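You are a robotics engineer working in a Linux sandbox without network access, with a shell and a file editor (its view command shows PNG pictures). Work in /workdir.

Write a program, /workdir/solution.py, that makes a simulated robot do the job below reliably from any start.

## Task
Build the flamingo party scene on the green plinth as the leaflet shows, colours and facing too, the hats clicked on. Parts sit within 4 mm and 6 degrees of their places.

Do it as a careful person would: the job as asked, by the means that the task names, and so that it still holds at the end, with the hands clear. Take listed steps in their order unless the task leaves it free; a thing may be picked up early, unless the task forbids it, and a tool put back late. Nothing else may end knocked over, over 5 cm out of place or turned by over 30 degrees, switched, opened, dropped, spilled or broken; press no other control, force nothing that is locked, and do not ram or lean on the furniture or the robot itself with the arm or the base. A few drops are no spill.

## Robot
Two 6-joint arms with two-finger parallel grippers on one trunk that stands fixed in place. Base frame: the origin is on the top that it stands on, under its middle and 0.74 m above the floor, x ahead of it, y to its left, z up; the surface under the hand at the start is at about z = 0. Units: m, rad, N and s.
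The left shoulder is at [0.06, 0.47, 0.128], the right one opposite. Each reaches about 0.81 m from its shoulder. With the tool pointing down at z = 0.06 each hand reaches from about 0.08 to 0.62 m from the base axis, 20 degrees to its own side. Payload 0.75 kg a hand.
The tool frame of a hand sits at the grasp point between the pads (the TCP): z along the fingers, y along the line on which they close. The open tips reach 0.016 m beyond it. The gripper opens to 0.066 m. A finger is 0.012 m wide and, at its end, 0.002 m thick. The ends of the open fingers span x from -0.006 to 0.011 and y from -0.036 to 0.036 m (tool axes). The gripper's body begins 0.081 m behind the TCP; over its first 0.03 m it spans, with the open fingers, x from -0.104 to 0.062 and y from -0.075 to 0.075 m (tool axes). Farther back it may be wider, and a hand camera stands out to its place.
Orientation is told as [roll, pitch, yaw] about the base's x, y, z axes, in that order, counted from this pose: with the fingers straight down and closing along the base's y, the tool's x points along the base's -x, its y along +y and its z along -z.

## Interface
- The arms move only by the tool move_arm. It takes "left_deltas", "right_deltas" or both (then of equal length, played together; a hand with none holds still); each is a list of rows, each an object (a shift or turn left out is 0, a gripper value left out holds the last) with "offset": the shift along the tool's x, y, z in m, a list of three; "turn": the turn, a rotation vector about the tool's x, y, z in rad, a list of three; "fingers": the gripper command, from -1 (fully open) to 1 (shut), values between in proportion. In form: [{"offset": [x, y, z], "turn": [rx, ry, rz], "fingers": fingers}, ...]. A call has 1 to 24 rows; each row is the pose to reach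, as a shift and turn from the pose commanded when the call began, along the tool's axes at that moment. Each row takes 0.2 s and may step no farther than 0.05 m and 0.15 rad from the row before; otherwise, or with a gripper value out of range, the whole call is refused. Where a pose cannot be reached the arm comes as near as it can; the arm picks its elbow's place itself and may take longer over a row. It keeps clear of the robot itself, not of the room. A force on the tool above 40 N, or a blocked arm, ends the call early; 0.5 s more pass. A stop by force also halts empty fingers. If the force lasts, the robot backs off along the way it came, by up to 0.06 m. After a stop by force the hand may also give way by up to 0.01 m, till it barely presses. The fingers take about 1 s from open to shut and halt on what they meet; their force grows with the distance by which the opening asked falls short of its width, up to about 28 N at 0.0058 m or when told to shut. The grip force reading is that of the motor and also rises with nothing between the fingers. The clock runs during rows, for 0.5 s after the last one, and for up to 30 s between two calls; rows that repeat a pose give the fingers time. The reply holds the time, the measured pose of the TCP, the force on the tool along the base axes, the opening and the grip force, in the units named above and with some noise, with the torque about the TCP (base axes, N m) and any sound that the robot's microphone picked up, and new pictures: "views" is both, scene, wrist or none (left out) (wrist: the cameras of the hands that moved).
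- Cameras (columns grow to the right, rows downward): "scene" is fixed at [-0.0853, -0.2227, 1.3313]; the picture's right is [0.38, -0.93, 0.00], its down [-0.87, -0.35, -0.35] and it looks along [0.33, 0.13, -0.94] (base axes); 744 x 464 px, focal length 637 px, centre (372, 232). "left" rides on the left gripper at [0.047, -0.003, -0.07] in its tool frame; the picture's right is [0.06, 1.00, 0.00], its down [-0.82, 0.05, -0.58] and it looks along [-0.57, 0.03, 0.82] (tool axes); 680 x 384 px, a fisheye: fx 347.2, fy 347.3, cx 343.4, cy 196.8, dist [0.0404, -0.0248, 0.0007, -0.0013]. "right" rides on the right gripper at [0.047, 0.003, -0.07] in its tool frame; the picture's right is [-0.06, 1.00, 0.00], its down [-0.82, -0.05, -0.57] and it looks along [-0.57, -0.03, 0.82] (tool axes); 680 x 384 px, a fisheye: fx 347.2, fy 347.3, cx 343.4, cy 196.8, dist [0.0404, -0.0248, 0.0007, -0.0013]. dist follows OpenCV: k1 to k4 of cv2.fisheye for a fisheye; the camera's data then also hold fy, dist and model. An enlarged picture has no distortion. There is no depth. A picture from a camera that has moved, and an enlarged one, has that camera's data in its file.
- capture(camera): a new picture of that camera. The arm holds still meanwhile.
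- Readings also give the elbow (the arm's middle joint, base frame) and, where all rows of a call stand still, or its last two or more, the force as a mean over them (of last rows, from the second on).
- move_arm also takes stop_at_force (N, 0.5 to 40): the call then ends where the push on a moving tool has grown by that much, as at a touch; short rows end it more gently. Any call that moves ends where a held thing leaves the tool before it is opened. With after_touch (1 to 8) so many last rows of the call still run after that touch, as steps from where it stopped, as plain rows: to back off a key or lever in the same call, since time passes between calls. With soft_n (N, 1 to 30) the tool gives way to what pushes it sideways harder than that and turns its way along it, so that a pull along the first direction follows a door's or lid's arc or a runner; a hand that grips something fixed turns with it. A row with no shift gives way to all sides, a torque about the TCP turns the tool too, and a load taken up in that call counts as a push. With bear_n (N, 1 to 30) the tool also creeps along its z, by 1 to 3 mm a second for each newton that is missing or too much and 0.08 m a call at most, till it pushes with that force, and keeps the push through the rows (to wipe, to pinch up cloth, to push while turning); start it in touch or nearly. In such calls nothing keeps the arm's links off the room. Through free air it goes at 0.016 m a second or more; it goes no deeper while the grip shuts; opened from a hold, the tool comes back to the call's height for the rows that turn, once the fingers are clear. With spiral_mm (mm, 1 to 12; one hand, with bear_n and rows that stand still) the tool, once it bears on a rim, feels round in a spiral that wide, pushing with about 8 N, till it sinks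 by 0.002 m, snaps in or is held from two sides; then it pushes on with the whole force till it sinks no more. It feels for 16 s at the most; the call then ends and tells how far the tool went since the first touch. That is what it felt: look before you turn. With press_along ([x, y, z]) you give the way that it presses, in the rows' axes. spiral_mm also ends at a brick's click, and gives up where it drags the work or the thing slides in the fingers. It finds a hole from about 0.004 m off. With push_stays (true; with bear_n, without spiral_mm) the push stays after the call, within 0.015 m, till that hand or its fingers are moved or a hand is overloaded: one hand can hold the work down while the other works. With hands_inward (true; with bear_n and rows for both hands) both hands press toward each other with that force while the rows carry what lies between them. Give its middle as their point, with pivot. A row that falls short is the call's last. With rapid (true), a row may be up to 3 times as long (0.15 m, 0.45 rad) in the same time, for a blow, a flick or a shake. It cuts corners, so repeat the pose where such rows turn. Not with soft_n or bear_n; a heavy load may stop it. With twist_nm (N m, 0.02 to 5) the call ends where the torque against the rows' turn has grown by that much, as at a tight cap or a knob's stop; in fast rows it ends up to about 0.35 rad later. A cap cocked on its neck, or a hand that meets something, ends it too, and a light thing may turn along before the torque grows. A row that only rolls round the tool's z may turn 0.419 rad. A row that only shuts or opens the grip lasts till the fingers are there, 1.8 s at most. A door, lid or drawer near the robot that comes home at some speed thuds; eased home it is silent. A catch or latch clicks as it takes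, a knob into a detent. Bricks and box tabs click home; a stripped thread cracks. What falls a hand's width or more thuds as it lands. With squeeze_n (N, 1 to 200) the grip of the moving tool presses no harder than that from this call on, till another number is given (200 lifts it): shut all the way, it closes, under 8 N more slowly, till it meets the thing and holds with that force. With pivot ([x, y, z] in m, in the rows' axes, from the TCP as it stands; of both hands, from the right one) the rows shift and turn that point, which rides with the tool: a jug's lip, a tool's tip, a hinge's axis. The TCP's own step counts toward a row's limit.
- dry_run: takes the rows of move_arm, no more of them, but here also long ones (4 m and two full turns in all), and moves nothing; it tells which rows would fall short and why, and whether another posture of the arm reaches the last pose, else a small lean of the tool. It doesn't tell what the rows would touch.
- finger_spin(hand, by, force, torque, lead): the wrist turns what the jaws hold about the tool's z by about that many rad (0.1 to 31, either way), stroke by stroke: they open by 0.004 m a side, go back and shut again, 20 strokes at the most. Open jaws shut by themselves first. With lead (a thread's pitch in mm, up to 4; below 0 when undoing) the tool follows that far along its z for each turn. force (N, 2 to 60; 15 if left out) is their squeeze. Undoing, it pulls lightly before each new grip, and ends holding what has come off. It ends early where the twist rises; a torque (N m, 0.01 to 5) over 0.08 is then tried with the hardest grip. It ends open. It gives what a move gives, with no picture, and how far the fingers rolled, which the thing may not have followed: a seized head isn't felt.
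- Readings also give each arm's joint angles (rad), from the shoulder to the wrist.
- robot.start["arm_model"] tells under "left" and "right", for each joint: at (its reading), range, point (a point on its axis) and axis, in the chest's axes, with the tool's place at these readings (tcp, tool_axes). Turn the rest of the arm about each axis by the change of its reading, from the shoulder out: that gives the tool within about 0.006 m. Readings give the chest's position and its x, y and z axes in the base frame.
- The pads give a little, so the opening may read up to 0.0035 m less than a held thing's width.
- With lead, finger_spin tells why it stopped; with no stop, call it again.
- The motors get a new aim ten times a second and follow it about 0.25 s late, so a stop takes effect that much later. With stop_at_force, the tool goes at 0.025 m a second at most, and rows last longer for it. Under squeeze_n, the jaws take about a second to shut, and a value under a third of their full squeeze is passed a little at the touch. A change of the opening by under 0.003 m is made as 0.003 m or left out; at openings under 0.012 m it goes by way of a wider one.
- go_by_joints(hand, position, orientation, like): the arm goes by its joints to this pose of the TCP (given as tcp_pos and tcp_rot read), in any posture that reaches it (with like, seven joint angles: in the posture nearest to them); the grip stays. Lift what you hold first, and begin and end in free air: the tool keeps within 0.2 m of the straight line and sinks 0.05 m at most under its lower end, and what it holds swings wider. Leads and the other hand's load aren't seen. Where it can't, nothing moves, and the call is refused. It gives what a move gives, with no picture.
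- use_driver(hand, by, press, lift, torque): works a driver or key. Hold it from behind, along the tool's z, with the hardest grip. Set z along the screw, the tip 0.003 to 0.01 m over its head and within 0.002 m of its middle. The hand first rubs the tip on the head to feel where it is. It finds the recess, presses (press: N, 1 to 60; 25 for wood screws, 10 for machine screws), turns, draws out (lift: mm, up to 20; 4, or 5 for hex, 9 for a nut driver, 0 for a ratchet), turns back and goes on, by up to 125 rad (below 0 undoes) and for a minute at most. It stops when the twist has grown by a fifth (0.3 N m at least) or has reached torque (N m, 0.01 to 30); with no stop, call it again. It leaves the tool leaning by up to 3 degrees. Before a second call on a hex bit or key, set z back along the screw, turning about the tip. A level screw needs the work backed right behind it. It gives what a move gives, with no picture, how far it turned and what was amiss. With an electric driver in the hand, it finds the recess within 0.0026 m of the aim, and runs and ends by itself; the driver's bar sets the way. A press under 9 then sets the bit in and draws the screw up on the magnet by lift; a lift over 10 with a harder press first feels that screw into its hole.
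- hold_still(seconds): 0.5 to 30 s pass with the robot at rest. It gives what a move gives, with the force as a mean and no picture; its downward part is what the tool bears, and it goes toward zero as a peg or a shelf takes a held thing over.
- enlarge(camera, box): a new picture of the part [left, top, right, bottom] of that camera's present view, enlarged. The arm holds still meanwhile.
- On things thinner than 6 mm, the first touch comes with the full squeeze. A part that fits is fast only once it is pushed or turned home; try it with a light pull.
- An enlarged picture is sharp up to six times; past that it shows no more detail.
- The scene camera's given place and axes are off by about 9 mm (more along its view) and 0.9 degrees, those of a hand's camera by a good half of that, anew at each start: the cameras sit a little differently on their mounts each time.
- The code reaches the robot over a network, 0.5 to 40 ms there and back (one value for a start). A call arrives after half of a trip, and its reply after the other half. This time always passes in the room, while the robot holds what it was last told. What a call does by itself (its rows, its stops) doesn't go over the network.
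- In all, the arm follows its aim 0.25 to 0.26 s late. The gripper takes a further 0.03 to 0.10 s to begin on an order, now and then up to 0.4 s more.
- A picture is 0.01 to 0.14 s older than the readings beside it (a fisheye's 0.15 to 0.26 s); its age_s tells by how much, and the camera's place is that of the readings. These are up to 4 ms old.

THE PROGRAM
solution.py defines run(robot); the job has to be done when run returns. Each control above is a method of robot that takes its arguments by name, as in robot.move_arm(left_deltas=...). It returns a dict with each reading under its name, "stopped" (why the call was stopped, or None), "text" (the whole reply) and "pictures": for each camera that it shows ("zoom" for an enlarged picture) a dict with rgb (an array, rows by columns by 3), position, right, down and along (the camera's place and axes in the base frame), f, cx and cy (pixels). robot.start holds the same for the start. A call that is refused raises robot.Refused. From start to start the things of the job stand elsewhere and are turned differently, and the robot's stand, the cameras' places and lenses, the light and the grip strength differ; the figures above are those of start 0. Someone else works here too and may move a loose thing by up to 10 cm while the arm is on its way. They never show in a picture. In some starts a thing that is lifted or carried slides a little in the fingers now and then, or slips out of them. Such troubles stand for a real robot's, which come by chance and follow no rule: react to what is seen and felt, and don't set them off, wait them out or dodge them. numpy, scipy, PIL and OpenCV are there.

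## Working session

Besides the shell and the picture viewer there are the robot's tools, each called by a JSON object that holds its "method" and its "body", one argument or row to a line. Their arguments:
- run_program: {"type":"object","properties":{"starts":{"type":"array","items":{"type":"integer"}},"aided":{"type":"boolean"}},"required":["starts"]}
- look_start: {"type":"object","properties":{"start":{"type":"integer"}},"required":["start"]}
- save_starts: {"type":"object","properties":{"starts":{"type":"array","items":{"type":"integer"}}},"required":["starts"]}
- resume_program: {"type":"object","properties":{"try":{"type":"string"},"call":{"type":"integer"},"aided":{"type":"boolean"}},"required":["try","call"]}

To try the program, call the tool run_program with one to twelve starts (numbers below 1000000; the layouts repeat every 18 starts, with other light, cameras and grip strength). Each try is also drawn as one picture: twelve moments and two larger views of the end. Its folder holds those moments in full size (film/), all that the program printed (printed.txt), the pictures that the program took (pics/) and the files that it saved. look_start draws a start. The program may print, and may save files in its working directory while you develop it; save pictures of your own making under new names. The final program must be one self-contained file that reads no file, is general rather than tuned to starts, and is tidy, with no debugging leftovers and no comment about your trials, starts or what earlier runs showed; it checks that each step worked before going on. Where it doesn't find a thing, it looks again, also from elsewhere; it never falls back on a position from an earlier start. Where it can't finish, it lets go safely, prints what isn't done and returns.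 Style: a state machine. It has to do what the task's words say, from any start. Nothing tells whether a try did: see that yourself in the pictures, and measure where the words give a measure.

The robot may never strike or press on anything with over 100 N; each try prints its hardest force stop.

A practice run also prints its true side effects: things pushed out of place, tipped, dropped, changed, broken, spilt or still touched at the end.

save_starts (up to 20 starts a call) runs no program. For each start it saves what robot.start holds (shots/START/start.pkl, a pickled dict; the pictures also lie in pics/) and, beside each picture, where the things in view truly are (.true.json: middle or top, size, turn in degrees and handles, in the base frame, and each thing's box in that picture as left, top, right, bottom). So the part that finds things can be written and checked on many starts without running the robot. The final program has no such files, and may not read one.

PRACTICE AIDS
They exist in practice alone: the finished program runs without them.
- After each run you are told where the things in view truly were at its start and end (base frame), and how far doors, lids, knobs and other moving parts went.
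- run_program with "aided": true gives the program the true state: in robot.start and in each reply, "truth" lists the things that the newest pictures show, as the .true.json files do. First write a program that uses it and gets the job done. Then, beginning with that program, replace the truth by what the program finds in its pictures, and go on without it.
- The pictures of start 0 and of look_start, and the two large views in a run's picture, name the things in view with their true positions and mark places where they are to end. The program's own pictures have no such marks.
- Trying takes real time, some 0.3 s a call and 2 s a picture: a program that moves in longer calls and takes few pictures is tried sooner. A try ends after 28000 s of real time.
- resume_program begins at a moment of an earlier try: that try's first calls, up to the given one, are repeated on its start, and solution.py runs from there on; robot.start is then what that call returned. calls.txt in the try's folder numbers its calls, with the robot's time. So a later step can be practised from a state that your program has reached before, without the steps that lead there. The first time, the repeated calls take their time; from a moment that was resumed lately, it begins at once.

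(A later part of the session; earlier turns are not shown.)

View /workdir/viz/a.png

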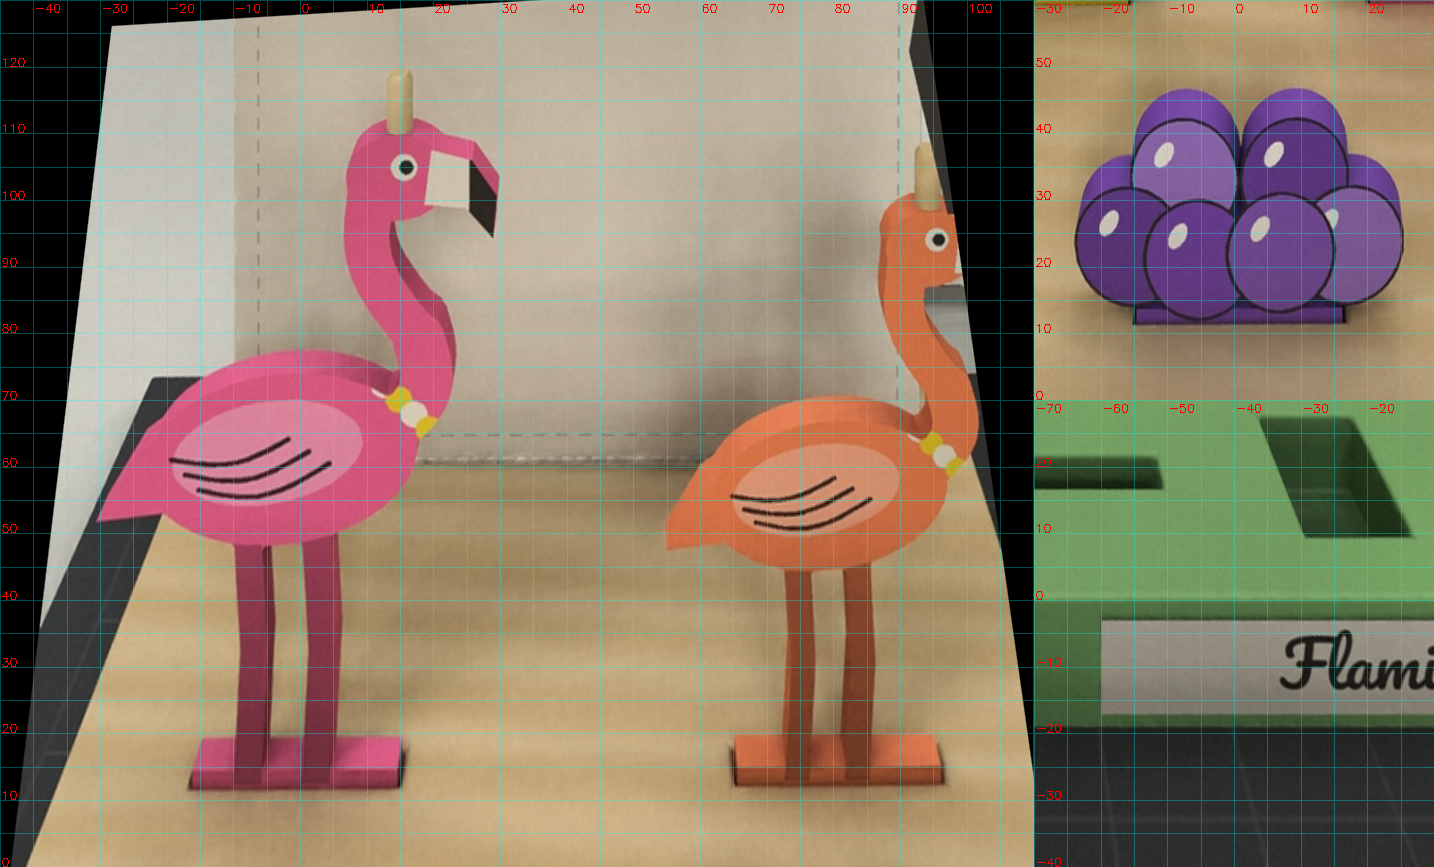

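```bash
cd /workdir && ls && cat dev0.py kin0.py dev1.py
```

```text
__pycache__
base0.py
cal0.py
dev0.py
dev1.py
kin0.py
pics
runs
shots
solution.py
start0
vis0.py
viz
import numpy as np, os, sys, time, pickle, cv2
from scipy.spatial.transform import Rotation as Rot
R0=np.diag([-1.,1,-1])
def rpy(r): return Rot.from_euler('xyz',r).as_matrix()@R0
LOG=[]
class Rec:
    def __init__(s,r): s.r=r; s.start=r.start; s.Refused=r.Refused; s.tag=''; LOG.append(('start',{},r.start,''))
    def __getattr__(s,n):
        def f(**kw):
            t=time.time()
            o=getattr(s.r,n)(**kw); o['wall']=time.time()-t; LOG.append((n,kw,o,s.tag)); return o
        return f
def save(): pickle.dump(LOG,open('log.pkl','wb'))
class Arm:
    def __init__(s,robot,name):
        s.r=robot;s.n=name
        s.p=np.array(robot.start[name+'_tcp_pos']);s.R=rpy(robot.start[name+'_tcp_rot'])
    def go(s,p,R,fingers=None,hold=0,step=0.03,**kw):
        p=np.array(p,float)
        d=s.R.T@(p-s.p); w=Rot.from_matrix(s.R.T@R).as_rotvec()
        n=int(max(1,np.ceil(np.linalg.norm(d)/step),np.ceil(np.linalg.norm(w)/0.14)))
        rows=[dict(offset=list(d*(i+1)/n),turn=list(w*(i+1)/n)) for i in range(n)]
        rows+=[dict(rows[-1]) for i in range(hold)]
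        if fingers is not None:
            for r in rows:r['fingers']=fingers
        o=s.r.move_arm(**{s.n+'_deltas':rows},**kw)
        s.p=p;s.R=R; o['cmd']=(p,R); s.o=o
        s.mp=np.array(o[s.n+'_tcp_pos']); s.mR=rpy(o[s.n+'_tcp_rot'])
        return o
    def err(s,o=None):
        o=o or s.o
        return np.round(1000*(np.array(o[s.n+'_tcp_pos'])-s.p),1), np.round(1000*Rot.from_matrix(rpy(o[s.n+'_tcp_rot'])@s.R.T).as_rotvec(),0), o[s.n+'_ft_force'],o['t']
import numpy as np
from scipy.spatial.transform import Rotation as Rot
def rz(a): c,s=np.cos(a),np.sin(a); return np.array([[c,-s,0],[s,c,0],[0,0,1.]])
def ry(a): c,s=np.cos(a),np.sin(a); return np.array([[c,0,s],[0,1.,0],[-s,0,c]])
def rx(a): c,s=np.cos(a),np.sin(a); return np.array([[1.,0,0],[0,c,-s],[0,s,c]])
L1=np.hypot(.3,.05955);A1=np.arctan2(.05955,.3);L2=.3;L3=.1997
LO=np.array([-3.054,-1.815,.035,-3.054,-1.833,-3.054]);HI=np.array([3.054,1.222,3.107,3.054,2.199,3.054])
SG={'left':-1,'right':1}
def sh(n): return np.array([.06,-.47*SG[n],.128])
def getq(o,n):
    j=o[n+'_joint angles'];s=SG[n]
    return np.array([s*j[0],j[1],j[3],s*j[4],j[5],s*j[6]])
def fk(n,q):
    B=rz(q[0]); e=sh(n)+B@ry(q[1]+A1)@[0,0,L1]; F=B@ry(q[1]+q[2]); w=e+F@[0,0,L2]
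    R=F@rz(q[3])@ry(q[4])@rz(q[5])
    return w+R@[0,0,L3],R
def jac(n,q):
    B=rz(q[0]); e=sh(n)+B@ry(q[1]+A1)@[0,0,L1]; F=B@ry(q[1]+q[2]); w=e+F@[0,0,L2]
    G=F@rz(q[3]); R=G@ry(q[4])@rz(q[5]); p=w+R@[0,0,L3]
    ax=[B[:,2],B[:,1],B[:,1],F[:,2],G[:,1],R[:,2]];pt=[sh(n),sh(n),e,w,w,w]
    return np.array([np.r_[np.cross(a,p-c),a] for a,c in zip(ax,pt)]).T
def ik(n,p,R):
    w=p-R[:,2]*L3-sh(n); q0=np.arctan2(w[1],w[0]); r=np.hypot(w[0],w[1]); D=np.linalg.norm(w)
    c=(D*D-L1*L1-L2*L2)/(2*L1*L2)
    if abs(c)>1: return None
    b=np.arccos(c); a=np.arctan2(r,w[2])-np.arctan2(L2*np.sin(b),L1+L2*np.cos(b))
    M=(rz(q0)@ry(a+b)).T@R
    return np.array([q0,a-A1,b+A1,np.arctan2(M[1,2],M[0,2]),np.arccos(np.clip(M[2,2],-1,1)),np.arctan2(M[2,1],-M[2,0])])
def ok(q,m=0.06): return q is not None and (q>LO+m).all() and (q<HI-m).all()
import sys; sys.path.insert(0,'/workdir')
from dev0 import *
from kin0 import *
class JArm(Arm):
    def __init__(s,robot,name):
        super().__init__(robot,name); s.q=ik(name,s.p,s.R)
    def rows(s,qs,fingers=None,**kw):
        rows=[]
        for q in qs:
            p,R=fk(s.n,q); r=dict(offset=[float(v) for v in s.R.T@(p-s.p)],turn=[float(v) for v in Rot.from_matrix(s.R.T@R).as_rotvec()])
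            if fingers is not None: r['fingers']=fingers
            rows.append(r)
        o=s.r.move_arm(**{s.n+'_deltas':rows},**kw)
        s.p,s.R,s.q=p,R,np.array(q); o['cmd']=(p,R); o['qcmd']=s.q; s.o=o
        s.mp=np.array(o[s.n+'_tcp_pos']); s.mR=rpy(o[s.n+'_tcp_rot']); s.mq=ik(s.n,s.mp,s.mR)
        if o['stopped'] or 'out of reach' in o['text']: print('!!',o['stopped'],o['text'][-500:])
        return o
    def goq(s,q,hold=0,**kw):
        n=1
        while True:
            qs=[s.q+(q-s.q)*i/n for i in range(n+1)];P=[fk(s.n,x) for x in qs]
            if all(np.linalg.norm(a[0]-b[0])<.04 and Rot.from_matrix(a[1].T@b[1]).magnitude()<.14 for a,b in zip(P,P[1:])): break
            n+=1
        qs=qs[1:]+[q]*hold
        for i in range(0,len(qs),20): o=s.rows(qs[i:i+20],**(kw if i+20>=len(qs) else {}))
        return o
    def gop(s,p,R,**kw):
        q=ik(s.n,np.array(p,float),R); assert ok(q,.02),q
        return s.goq(q,**kw)
CAMP=np.array([.047,0,-.07])
def fish(pic,X):
    d=np.atleast_2d(X)-pic['position']; c=d@np.array([pic['right'],pic['down'],pic['along']]).T
    r=np.hypot(c[:,0],c[:,1]);t=np.arctan2(r,c[:,2]);k=pic['dist'];t2=t*t
    td=t*(1+t2*(k[0]+t2*(k[1]+t2*(k[2]+t2*k[3]))))
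    return np.c_[pic['f']*td*c[:,0]/r+pic['cx'],pic['fy']*td*c[:,1]/r+pic['cy']]
def look(target,dist,az,el,up=0.3):
    "tool pose whose camera sees target 'up' rad above its axis; az,el: direction of sight"
    d=np.array([np.cos(el)*np.cos(az),np.cos(el)*np.sin(az),-np.sin(el)])
    pitch=0.607-up-(np.pi/2-el)
    R=rz(az)@ry(pitch)@R0
    return np.array(target)-d*dist-R@CAMP,R
```

```bash
cd /workdir && cat vis0.py cal0.py && ls viz runs shots/0 shots/0/pics
```

```text
import cv2,numpy as np,pickle
from scipy.spatial.transform import Rotation as Rot
from scipy.optimize import least_squares
from scipy import ndimage
def T_(R,p):
    T=np.eye(4);T[:3,:3]=R;T[:3,3]=p;return T
def se3(v): return T_(Rot.from_rotvec(v[3:]).as_matrix(),v[:3])
def lg(T): return np.r_[T[:3,3],Rot.from_matrix(T[:3,:3]).as_rotvec()]
inv=np.linalg.inv
def camT(p):
    u,_,v=np.linalg.svd(np.array([p['right'],p['down'],p['along']]).T); return T_(u@v,p['position'])
def proj(p,T,X):
    c=(np.atleast_2d(X)-T[:3,3])@T[:3,:3]
    if 'dist' in p:
        r=np.hypot(c[:,0],c[:,1])+1e-12;t=np.arctan2(r,c[:,2]);k=p['dist'];t2=t*t
        td=t*(1+t2*(k[0]+t2*(k[1]+t2*(k[2]+t2*k[3]))))
        return np.c_[p['f']*td*c[:,0]/r+p['cx'],p['fy']*td*c[:,1]/r+p['cy']]
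    return p['f']*c[:,:2]/c[:,2:]+[p['cx'],p['cy']]
def samp(im,uv): return cv2.remap(im,uv[...,0].astype('f4'),uv[...,1].astype('f4'),cv2.INTER_LINEAR,borderMode=cv2.BORDER_CONSTANT)
# geometry (mm): rects cx,cy,hx,hy ; holes cx,cy,r
RECT=np.array([[-46,62,2.4,15.5],[-46,-62,2.4,15.5],[-18,0,2.4,15.5],[12,36,2.4,15.5],[12,-34,2.4,15.5],[46,0,2.4,50.5],[-46,17,8.75,8.75],[-46,-17,8.75,8.75],[0,0,62,126]],float)
HOLE=np.array([[-26,110,2.9],[-26,-110,2.9],[-2,82,2.9],[-2,-82,2.9],[22,112,2.9],[22,-112,2.9],[44,85,2.9],[44,-85,2.9]],float)
def edges(RECT,HOLE):
    P=[];N=[]
    for k,(cx,cy,hx,hy) in enumerate(RECT):
        sg=-1 if k==8 else 1
        ny,nx=(24,12) if k==8 else (12,2) if k==5 else (6,2) if k<5 else (5,5)
        for s in (1,-1):
            for t in (np.arange(ny)+1)/(ny+1)*2-1: P.append([cx+s*hx,cy+t*hy,0]);N.append([s*sg,0,0])
            for t in (np.arange(nx)+1)/(nx+1)*2-1: P.append([cx+t*hx,cy+s*hy,0]);N.append([0,s*sg,0])
    for cx,cy,r in HOLE:
        for a in np.arange(12)*np.pi/6: P.append([cx+r*np.cos(a),cy+r*np.sin(a),0]);N.append([np.cos(a),np.sin(a),0])
    return np.array(P)/1000,np.array(N,float)
def find(p,T,P,N,w):
    im=p['rgb'].astype('f4'); uv=proj(p,T,P); t=proj(p,T,P+1e-4*np.cross(N,[0,0,1]))-uv
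    n=np.c_[-t[:,1],t[:,0]];n/=np.linalg.norm(n,axis=1)[:,None]
    n*=np.sign(((proj(p,T,P+1e-4*N)-uv)*n).sum(1))[:,None]
    s=np.arange(-w-2,w+2.01,.5); S=samp(im,uv[:,None]+s[None,:,None]*n[:,None])
    g=ndimage.gaussian_filter1d(S[...,1],1.5,axis=1,order=1)*2
    i=np.argmax(g[:,4:-4],1)+4;r=np.arange(len(i));a,b,c=g[r,i-1],g[r,i],g[r,i+1]
    d=s[i]+.5*np.clip(.5*(a-c)/(a-2*b+c-1e-9),-1,1)
    o=S[r,i+4]; okk=(b>8)&(o[:,1]>1.2*o[:,0])&(o[:,1]>1.2*o[:,2])&(i>4)&(i<len(s)-5)&(uv>w+3).all(1)&(uv<np.array(im.shape[1::-1])-w-3).all(1)
    return uv+d[:,None]*n,n,okk
def refine(p,T,P,N,ws=(8,4,2)):
    for w in ws:
        m,n,k=find(p,T,P,N,w)
        f=lambda v:((proj(p,T@se3(v),P[k])-m[k])*n[k]).sum(1)
        r=least_squares(f,np.zeros(6),loss='cauchy',f_scale=w/6,x_scale=.001);T=T@se3(r.x)
    return T,(m,n,k),r.fun
def coarse(p,T,P,N):
    "T: guess of camera in the plinth frame; match dark blobs in a rectified picture"
    s=.001;v,u=np.mgrid[-130:130,-190:190];X=np.dstack([v*s,u*s,0*u]).reshape(-1,3)
    im=samp(p['rgb'].astype('f4'),proj(p,T,X).reshape(260,380,2))
    g=((im[...,1]>1.2*im[...,0])&(im[...,1]>1.2*im[...,2])&(im[...,1]>.7*np.percentile(im[...,1][(im[...,1]>1.2*im[...,0])&(im[...,1]>1.2*im[...,2])],70))).astype('u1')
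    cs,h=cv2.findContours(g,cv2.RETR_CCOMP,cv2.CHAIN_APPROX_NONE)
    B=np.array([(c[:,0,::-1].mean(0)-[130,190]) for c,hh in zip(cs,h[0]) if hh[3]>=0 and cv2.contourArea(c)>12])
    M=np.r_[RECT[:8,:2],HOLE[:,:2]];best=None
    for a in np.arange(-.12,.12,.02):
        Rm=np.array([[np.cos(a),-np.sin(a)],[np.sin(a),np.cos(a)]]);Mr=M@Rm.T
        for t in (B[:,None]-Mr[None]).reshape(-1,2):
            D=np.linalg.norm(B[:,None]-Mr[None]-t,axis=2);sc=np.exp(-(D.min(1)/5)**2).sum()
            if best is None or sc>best[0]:best=(sc,D)
    D=best[1];k=D.min(1)<9;j=D.argmin(1)[k]
    uv=proj(p,T,np.c_[B[k]*s,np.zeros(k.sum())]);Xm=np.c_[M[j]*s,np.zeros(k.sum())]
    r=least_squares(lambda v:(proj(p,T@se3(v),Xm)-uv).ravel(),np.zeros(6),loss='soft_l1',x_scale=.001)
    return T@se3(r.x)
from vis0 import *
from kin0 import *
from dev0 import rpy
Y={'left':np.array([20.03,-8.79,-3.6,-39.67,32.42,7.04,-7.35,-2.76,4.54,-3.68,-5.35,4.86])/1000,'right':np.array([8.86,2.31,3.72,-11.52,-9.49,-11.67,-3.84,2.77,-6.2,-10.84,13.53,-5.])/1000}
s=pickle.load(open('/workdir/shots/0/start.pkl','rb'));M={n:inv(T_(rpy(s[n+'_tcp_rot']),s[n+'_tcp_pos']))@camT(s['pictures'][n]) for n in SG}
WP=T_(rz(.00718),[.315-.00493,-.045-.00099,.0266])
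def tool(n,Tr):
    p,R=fk(n,ik(n,Tr[:3,3],Tr[:3,:3])+Y[n][:6]);return T_(R,p)
def cam(n,p): return tool(n,camT(p)@inv(M[n]))@M[n]@se3(Y[n][6:])
def rect(p,T,O,U,V,ur,vr,s,grid=10,gam=1):
    "mm ranges; picture right=U, up=V"
    v,u=np.meshgrid(np.arange(vr[1],vr[0],-s),np.arange(ur[0],ur[1],s),indexing='ij')
    X=np.array(O)+(u[...,None]*np.array(U)+v[...,None]*np.array(V))/1000
    im=samp(np.ascontiguousarray(p['rgb'][:,:,::-1]),proj(p,T,X.reshape(-1,3)).reshape(*u.shape,2))
    im=(255*(im/255)**gam).astype('u1');ov=im.copy()
    for a in range(int(np.ceil(ur[0]/grid))*grid,int(ur[1])+1,grid):
        x=int(round((a-ur[0])/s));cv2.line(ov,(x,0),(x,9999),(255,255,0),1)
        if a%(2*grid)==0:cv2.putText(im,str(a),(x+1,12),0,.4,(0,0,255));cv2.putText(ov,str(a),(x+1,12),0,.4,(0,0,255))
    for a in range(int(np.ceil(vr[0]/grid))*grid,int(vr[1])+1,grid):
        y=int(round((vr[1]-a)/s));cv2.line(ov,(0,y),(9999,y),(255,255,0),1)
        if a%(2*grid)==0:cv2.putText(im,str(a),(1,y-1),0,.4,(0,0,255));cv2.putText(ov,str(a),(1,y-1),0,.4,(0,0,255))
    return cv2.addWeighted(im,.7,ov,.3,0)
runs:
002_start1
003_start0
004_start0
005_start0
005_start7
006_start0
007_start0
008_start0
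009_start0
010_start0
011_start0

shots/0:
pics
start.pkl

shots/0/pics:
000_left.json
000_left.png
000_left.true.json
000_right.json
000_right.png
000_right.true.json
000_scene.json
000_scene.png
000_scene.true.json

viz:
a.png
b.png
scenes0.png
scenes1.png
scenes2.png
```

View /workdir/start0/pics/000_scene.png

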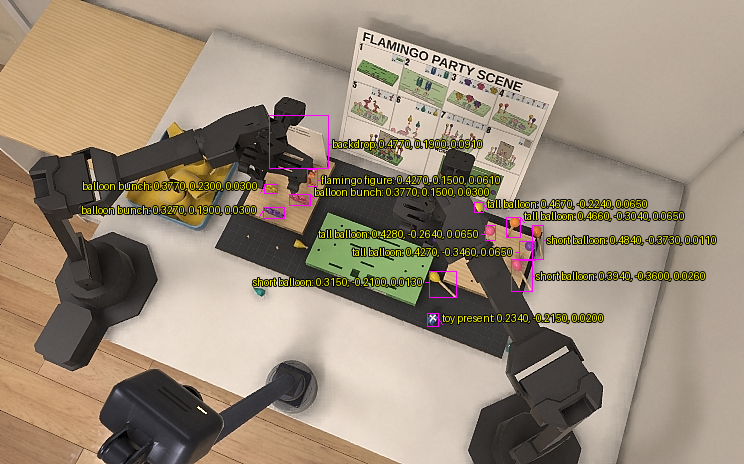

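View /workdir/start0/pics/000_right.png

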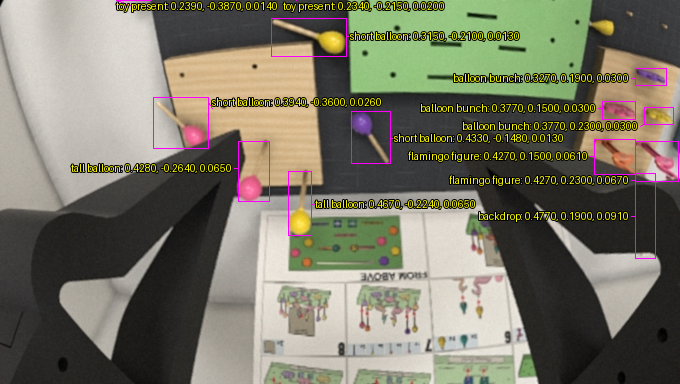

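View /workdir/start0/pics/000_left.png

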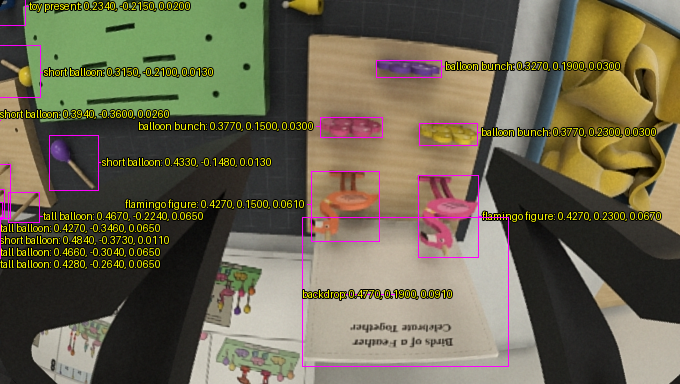

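```bash
cd /workdir && python3 -c "
import json
d=json.load(open('shots/0/pics/000_scene.true.json'))
print(json.dumps(d)[:5000])
"; ls runs/011_start0 runs/011_start0/pics runs/011_start0/film; ls pics
```

```text
{"time_s": 0.0, "things": [{"name": "flamingo figure", "centre": [0.427, 0.23, 0.067], "size": [0.058, 0.004, 0.118], "yaw": -90.0, "tilt": 0, "foot_top_z": [0.008, 0.126]}, {"name": "flamingo figure", "centre": [0.427, 0.15, 0.061], "size": [0.051, 0.004, 0.106], "yaw": -90.0, "tilt": 0, "foot_top_z": [0.008, 0.114], "box": [307, 169, 317, 186]}, {"name": "balloon bunch", "centre": [0.377, 0.23, 0.03], "size": [0.048, 0.004, 0.044], "yaw": -90.0, "tilt": 0, "foot_top_z": [0.008, 0.052], "box": [264, 184, 277, 193]}, {"name": "balloon bunch", "centre": [0.377, 0.15, 0.03], "size": [0.048, 0.004, 0.044], "yaw": -90.0, "tilt": 0, "foot_top_z": [0.008, 0.052], "box": [289, 194, 310, 205]}, {"name": "balloon bunch", "centre": [0.327, 0.19, 0.03], "size": [0.048, 0.004, 0.044], "yaw": -90.0, "tilt": 0, "foot_top_z": [0.008, 0.052], "box": [263, 207, 284, 218]}, {"name": "backdrop", "centre": [0.477, 0.19, 0.091], "size": [0.13, 0.004, 0.166], "yaw": -90.0, "tilt": 0, "foot_top_z": [0.008, 0.174], "box": [269, 115, 328, 168]}, {"name": "tall balloon", "centre": [0.427, -0.346, 0.065], "size": [0.021, 0.02, 0.113], "yaw": -90.0, "tilt": 1, "foot_top_z": [0.008, 0.121], "box": [519, 241, 535, 260]}, {"name": "tall balloon", "centre": [0.467, -0.224, 0.065], "size": [0.021, 0.02, 0.113], "yaw": -90.0, "tilt": 1, "foot_top_z": [0.008, 0.121], "box": [474, 202, 483, 212]}, {"name": "short balloon", "centre": [0.394, -0.36, 0.026], "size": [0.021, 0.02, 0.074], "yaw": -59.0, "tilt": 74, "foot_top_z": [0.002, 0.05], "box": [511, 259, 532, 291]}, {"name": "short balloon",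 "centre": [0.484, -0.373, 0.011], "size": [0.021, 0.02, 0.074], "yaw": 122.0, "tilt": 76, "foot_top_z": [-0.008, 0.029], "box": [532, 225, 543, 259]}, {"name": "tall balloon", "centre": [0.466, -0.304, 0.065], "size": [0.021, 0.02, 0.113], "yaw": -90.0, "tilt": 1, "foot_top_z": [0.008, 0.121], "box": [506, 217, 520, 237]}, {"name": "tall balloon", "centre": [0.428, -0.264, 0.065], "size": [0.021, 0.02, 0.113], "yaw": -90.0, "tilt": 1, "foot_top_z": [0.008, 0.121], "box": [485, 225, 495, 240]}, {"name": "short balloon", "centre": [0.315, -0.21, 0.013], "size": [0.021, 0.02, 0.074], "yaw": 158.0, "tilt": 82, "foot_top_z": [-0.002, 0.028], "box": [429, 271, 456, 297]}, {"name": "short balloon", "centre": [0.433, -0.148, 0.013], "size": [0.021, 0.02, 0.074], "yaw": -61.0, "tilt": 82, "foot_top_z": [-0.002, 0.028]}, {"name": "toy present", "centre": [0.239, -0.387, 0.014], "size": [0.016, 0.016, 0.028], "yaw": 92.0, "tilt": 0, "foot_top_z": [0.0, 0.028]}, {"name": "toy present", "centre": [0.234, -0.215, 0.02], "size": [0.016, 0.016, 0.028], "yaw": 71.0, "tilt": 0, "foot_top_z": [0.006, 0.034], "box": [427, 313, 438, 326]}]}
runs/011_start0:
calls.txt
film
film.png
log.pkl
pics
printed.txt
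solution.py

runs/011_start0/film:
00_0s.png
01_6s.png
02_6s.png
03_12s.png
04_18s.png
05_18s.png
06_25s.png
07_25s.png
08_32s.png
09_37s.png
10_37s.png
11_41s.png

runs/011_start0/pics:
000_left.json
000_left.png
000_right.json
000_right.png
000_scene.json
000_scene.png
003_zoom.json
003_zoom.png
006_zoom.json
006_zoom.png
008_zoom.json
008_zoom.png
010_zoom.json
010_zoom.png
013_zoom.json
013_zoom.png
016_zoom.json
016_zoom.png
019_zoom.json
019_zoom.png
021_zoom.json
021_zoom.png
026_zoom.json
026_zoom.png
029_zoom.json
029_zoom.png
031_zoom.json
031_zoom.png
032_zoom.json
032_zoom.png
035_zoom.json
035_zoom.png
037_zoom.json
037_zoom.png
039_zoom.json
039_zoom.png
041_zoom.json
041_zoom.png
```

```bash
cd /workdir && cat runs/011_start0/solution.py && python3 -c "
import pickle,cv2,numpy as np
L=pickle.load(open('runs/011_start0/log.pkl','rb'))
Z=[(k,o['pictures']['zoom']) for n,k,o,t in L if n=='enlarge']
for i,(k,p) in enumerate(Z): print(i,k,p['rgb'].shape,round(p['f']),p['cx'],p['cy'])
im=np.hstack([cv2.resize(Z[i][1]['rgb'],(500,500)) for i in (13,14,15)])
cv2.imwrite('viz/a.png',im[:,:,::-1])
"
```

```text
import sys; sys.path.insert(0,'/workdir')
from dev1 import *
def run(robot):
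    try: main(robot)
    finally: save()
def main(robot):
    robot=Rec(robot)
    A={n:JArm(robot,n) for n in SG};L,R=A['left'],A['right']
    def zoom(a,X,half):
        n=a.n;pic=dict(robot.start['pictures'][n]);T=a.mR@rpy(robot.start[n+'_tcp_rot']).T
        for kx in ('right','down','along'):pic[kx]=T@pic[kx]
        pic['position']=a.mp+T@(pic['position']-robot.start[n+'_tcp_pos'])
        uv=fish(pic,np.array(X))[0]; uv=np.clip(uv,half,np.array([680,384])-half)
        robot.enlarge(camera=n,box=[int(v) for v in np.r_[uv-half,uv+half]])
    def view(a,X,d,az,el,half,up=.33):
        p,Rr=look(X,d,az,el,up);q=ik(a.n,p,Rr)
        if not ok(q,.02) or abs(q[4])<.15: print('skip',X,az,el,q);return
        a.goq(q,hold=3);zoom(a,X,half)
    R.gop([0.25,-0.33,0.3],R0)
    robot.tag='plinth'
    view(L,[.31,-.04,.02],.3,-.6,1.0,130); view(L,[.27,.0,.02],.2,-.3,.8,100)
    robot.tag='parts'
    view(L,[.427,.19,.07],.25,0,.75,90);view(L,[.35,.19,.03],.22,0,.8,90);view(L,[.286,.107,.012],.18,-.3,1.3,57)
    L.gop([0.25,0.33,0.3],R0)
    view(R,[.315,-.21,.013],.18,.6,1.3,80);view(R,[.234,-.215,.02],.16,.6,.9,57);view(R,[.467,-.224,.065],.26,.3,.8,85)
    R.gop([0.2,-0.25,0.3],R0)
    robot.tag='gripper'
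    X=[.27,.1,.27]
    L.gop([.27,.1,.2],R0,hold=2)
    view(R,X,.4,1.5,.45,120,.25)
    L.gop([.27,.1,.2],rz(-1.57)@R0,hold=2);zoom(R,X,120)
    L.rows([L.q]*3,fingers=.85);zoom(R,X,120);zoom(R,[.27,.1,.22],60)
    L.gop([.27,.1,.2],R0,hold=2);zoom(R,[.27,.1,.22],60)
    robot.tag='tips'
    for f in (.85,0,-1):
        L.rows([L.q]*3,fingers=f);robot.enlarge(camera='left',box=[200,0,490,290])
0 {'camera': 'left', 'box': [208, 0, 468, 260]} (680, 680, 3) 778 355.7 523.3
1 {'camera': 'left', 'box': [245, 0, 445, 200]} (680, 680, 3) 1033 334.1 669.7
2 {'camera': 'left', 'box': [258, 0, 438, 180]} (680, 680, 3) 1139 322.1 734.8
3 {'camera': 'left', 'box': [249, 0, 429, 180]} (680, 680, 3) 1139 357.1 734.8
4 {'camera': 'left', 'box': [288, 23, 402, 137]} (680, 680, 3) 1823 330.5 996.6
5 {'camera': 'right', 'box': [266, 0, 426, 160]} (680, 680, 3) 1272 328.8 815.1
6 {'camera': 'right', 'box': [291, 21, 405, 135]} (680, 680, 3) 1814 313.1 1005.7
7 {'camera': 'right', 'box': [260, 0, 430, 170]} (680, 680, 3) 1203 333.1 772.9
8 {'camera': 'right', 'box': [229, 0, 469, 240]} (680, 680, 3) 849 322.4 564.5
9 {'camera': 'right', 'box': [229, 0, 469, 240]} (680, 680, 3) 849 322.4 564.5
10 {'camera': 'right', 'box': [229, 0, 469, 240]} (680, 680, 3) 849 322.4 564.5
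11 {'camera': 'right', 'box': [286, 17, 406, 137]} (680, 680, 3) 1718 325.7 978.4
12 {'camera': 'right', 'box': [286, 17, 406, 137]} (680, 680, 3) 1718 325.7 978.4
13 {'camera': 'left', 'box': [200, 0, 490, 290]} (680, 680, 3) 688 335.5 471.0
14 {'camera': 'left', 'box': [200, 0, 490, 290]} (680, 680, 3) 688 335.5 471.0
15 {'camera': 'left', 'box': [200, 0, 490, 290]} (680, 680, 3) 688 335.5 471.0
```

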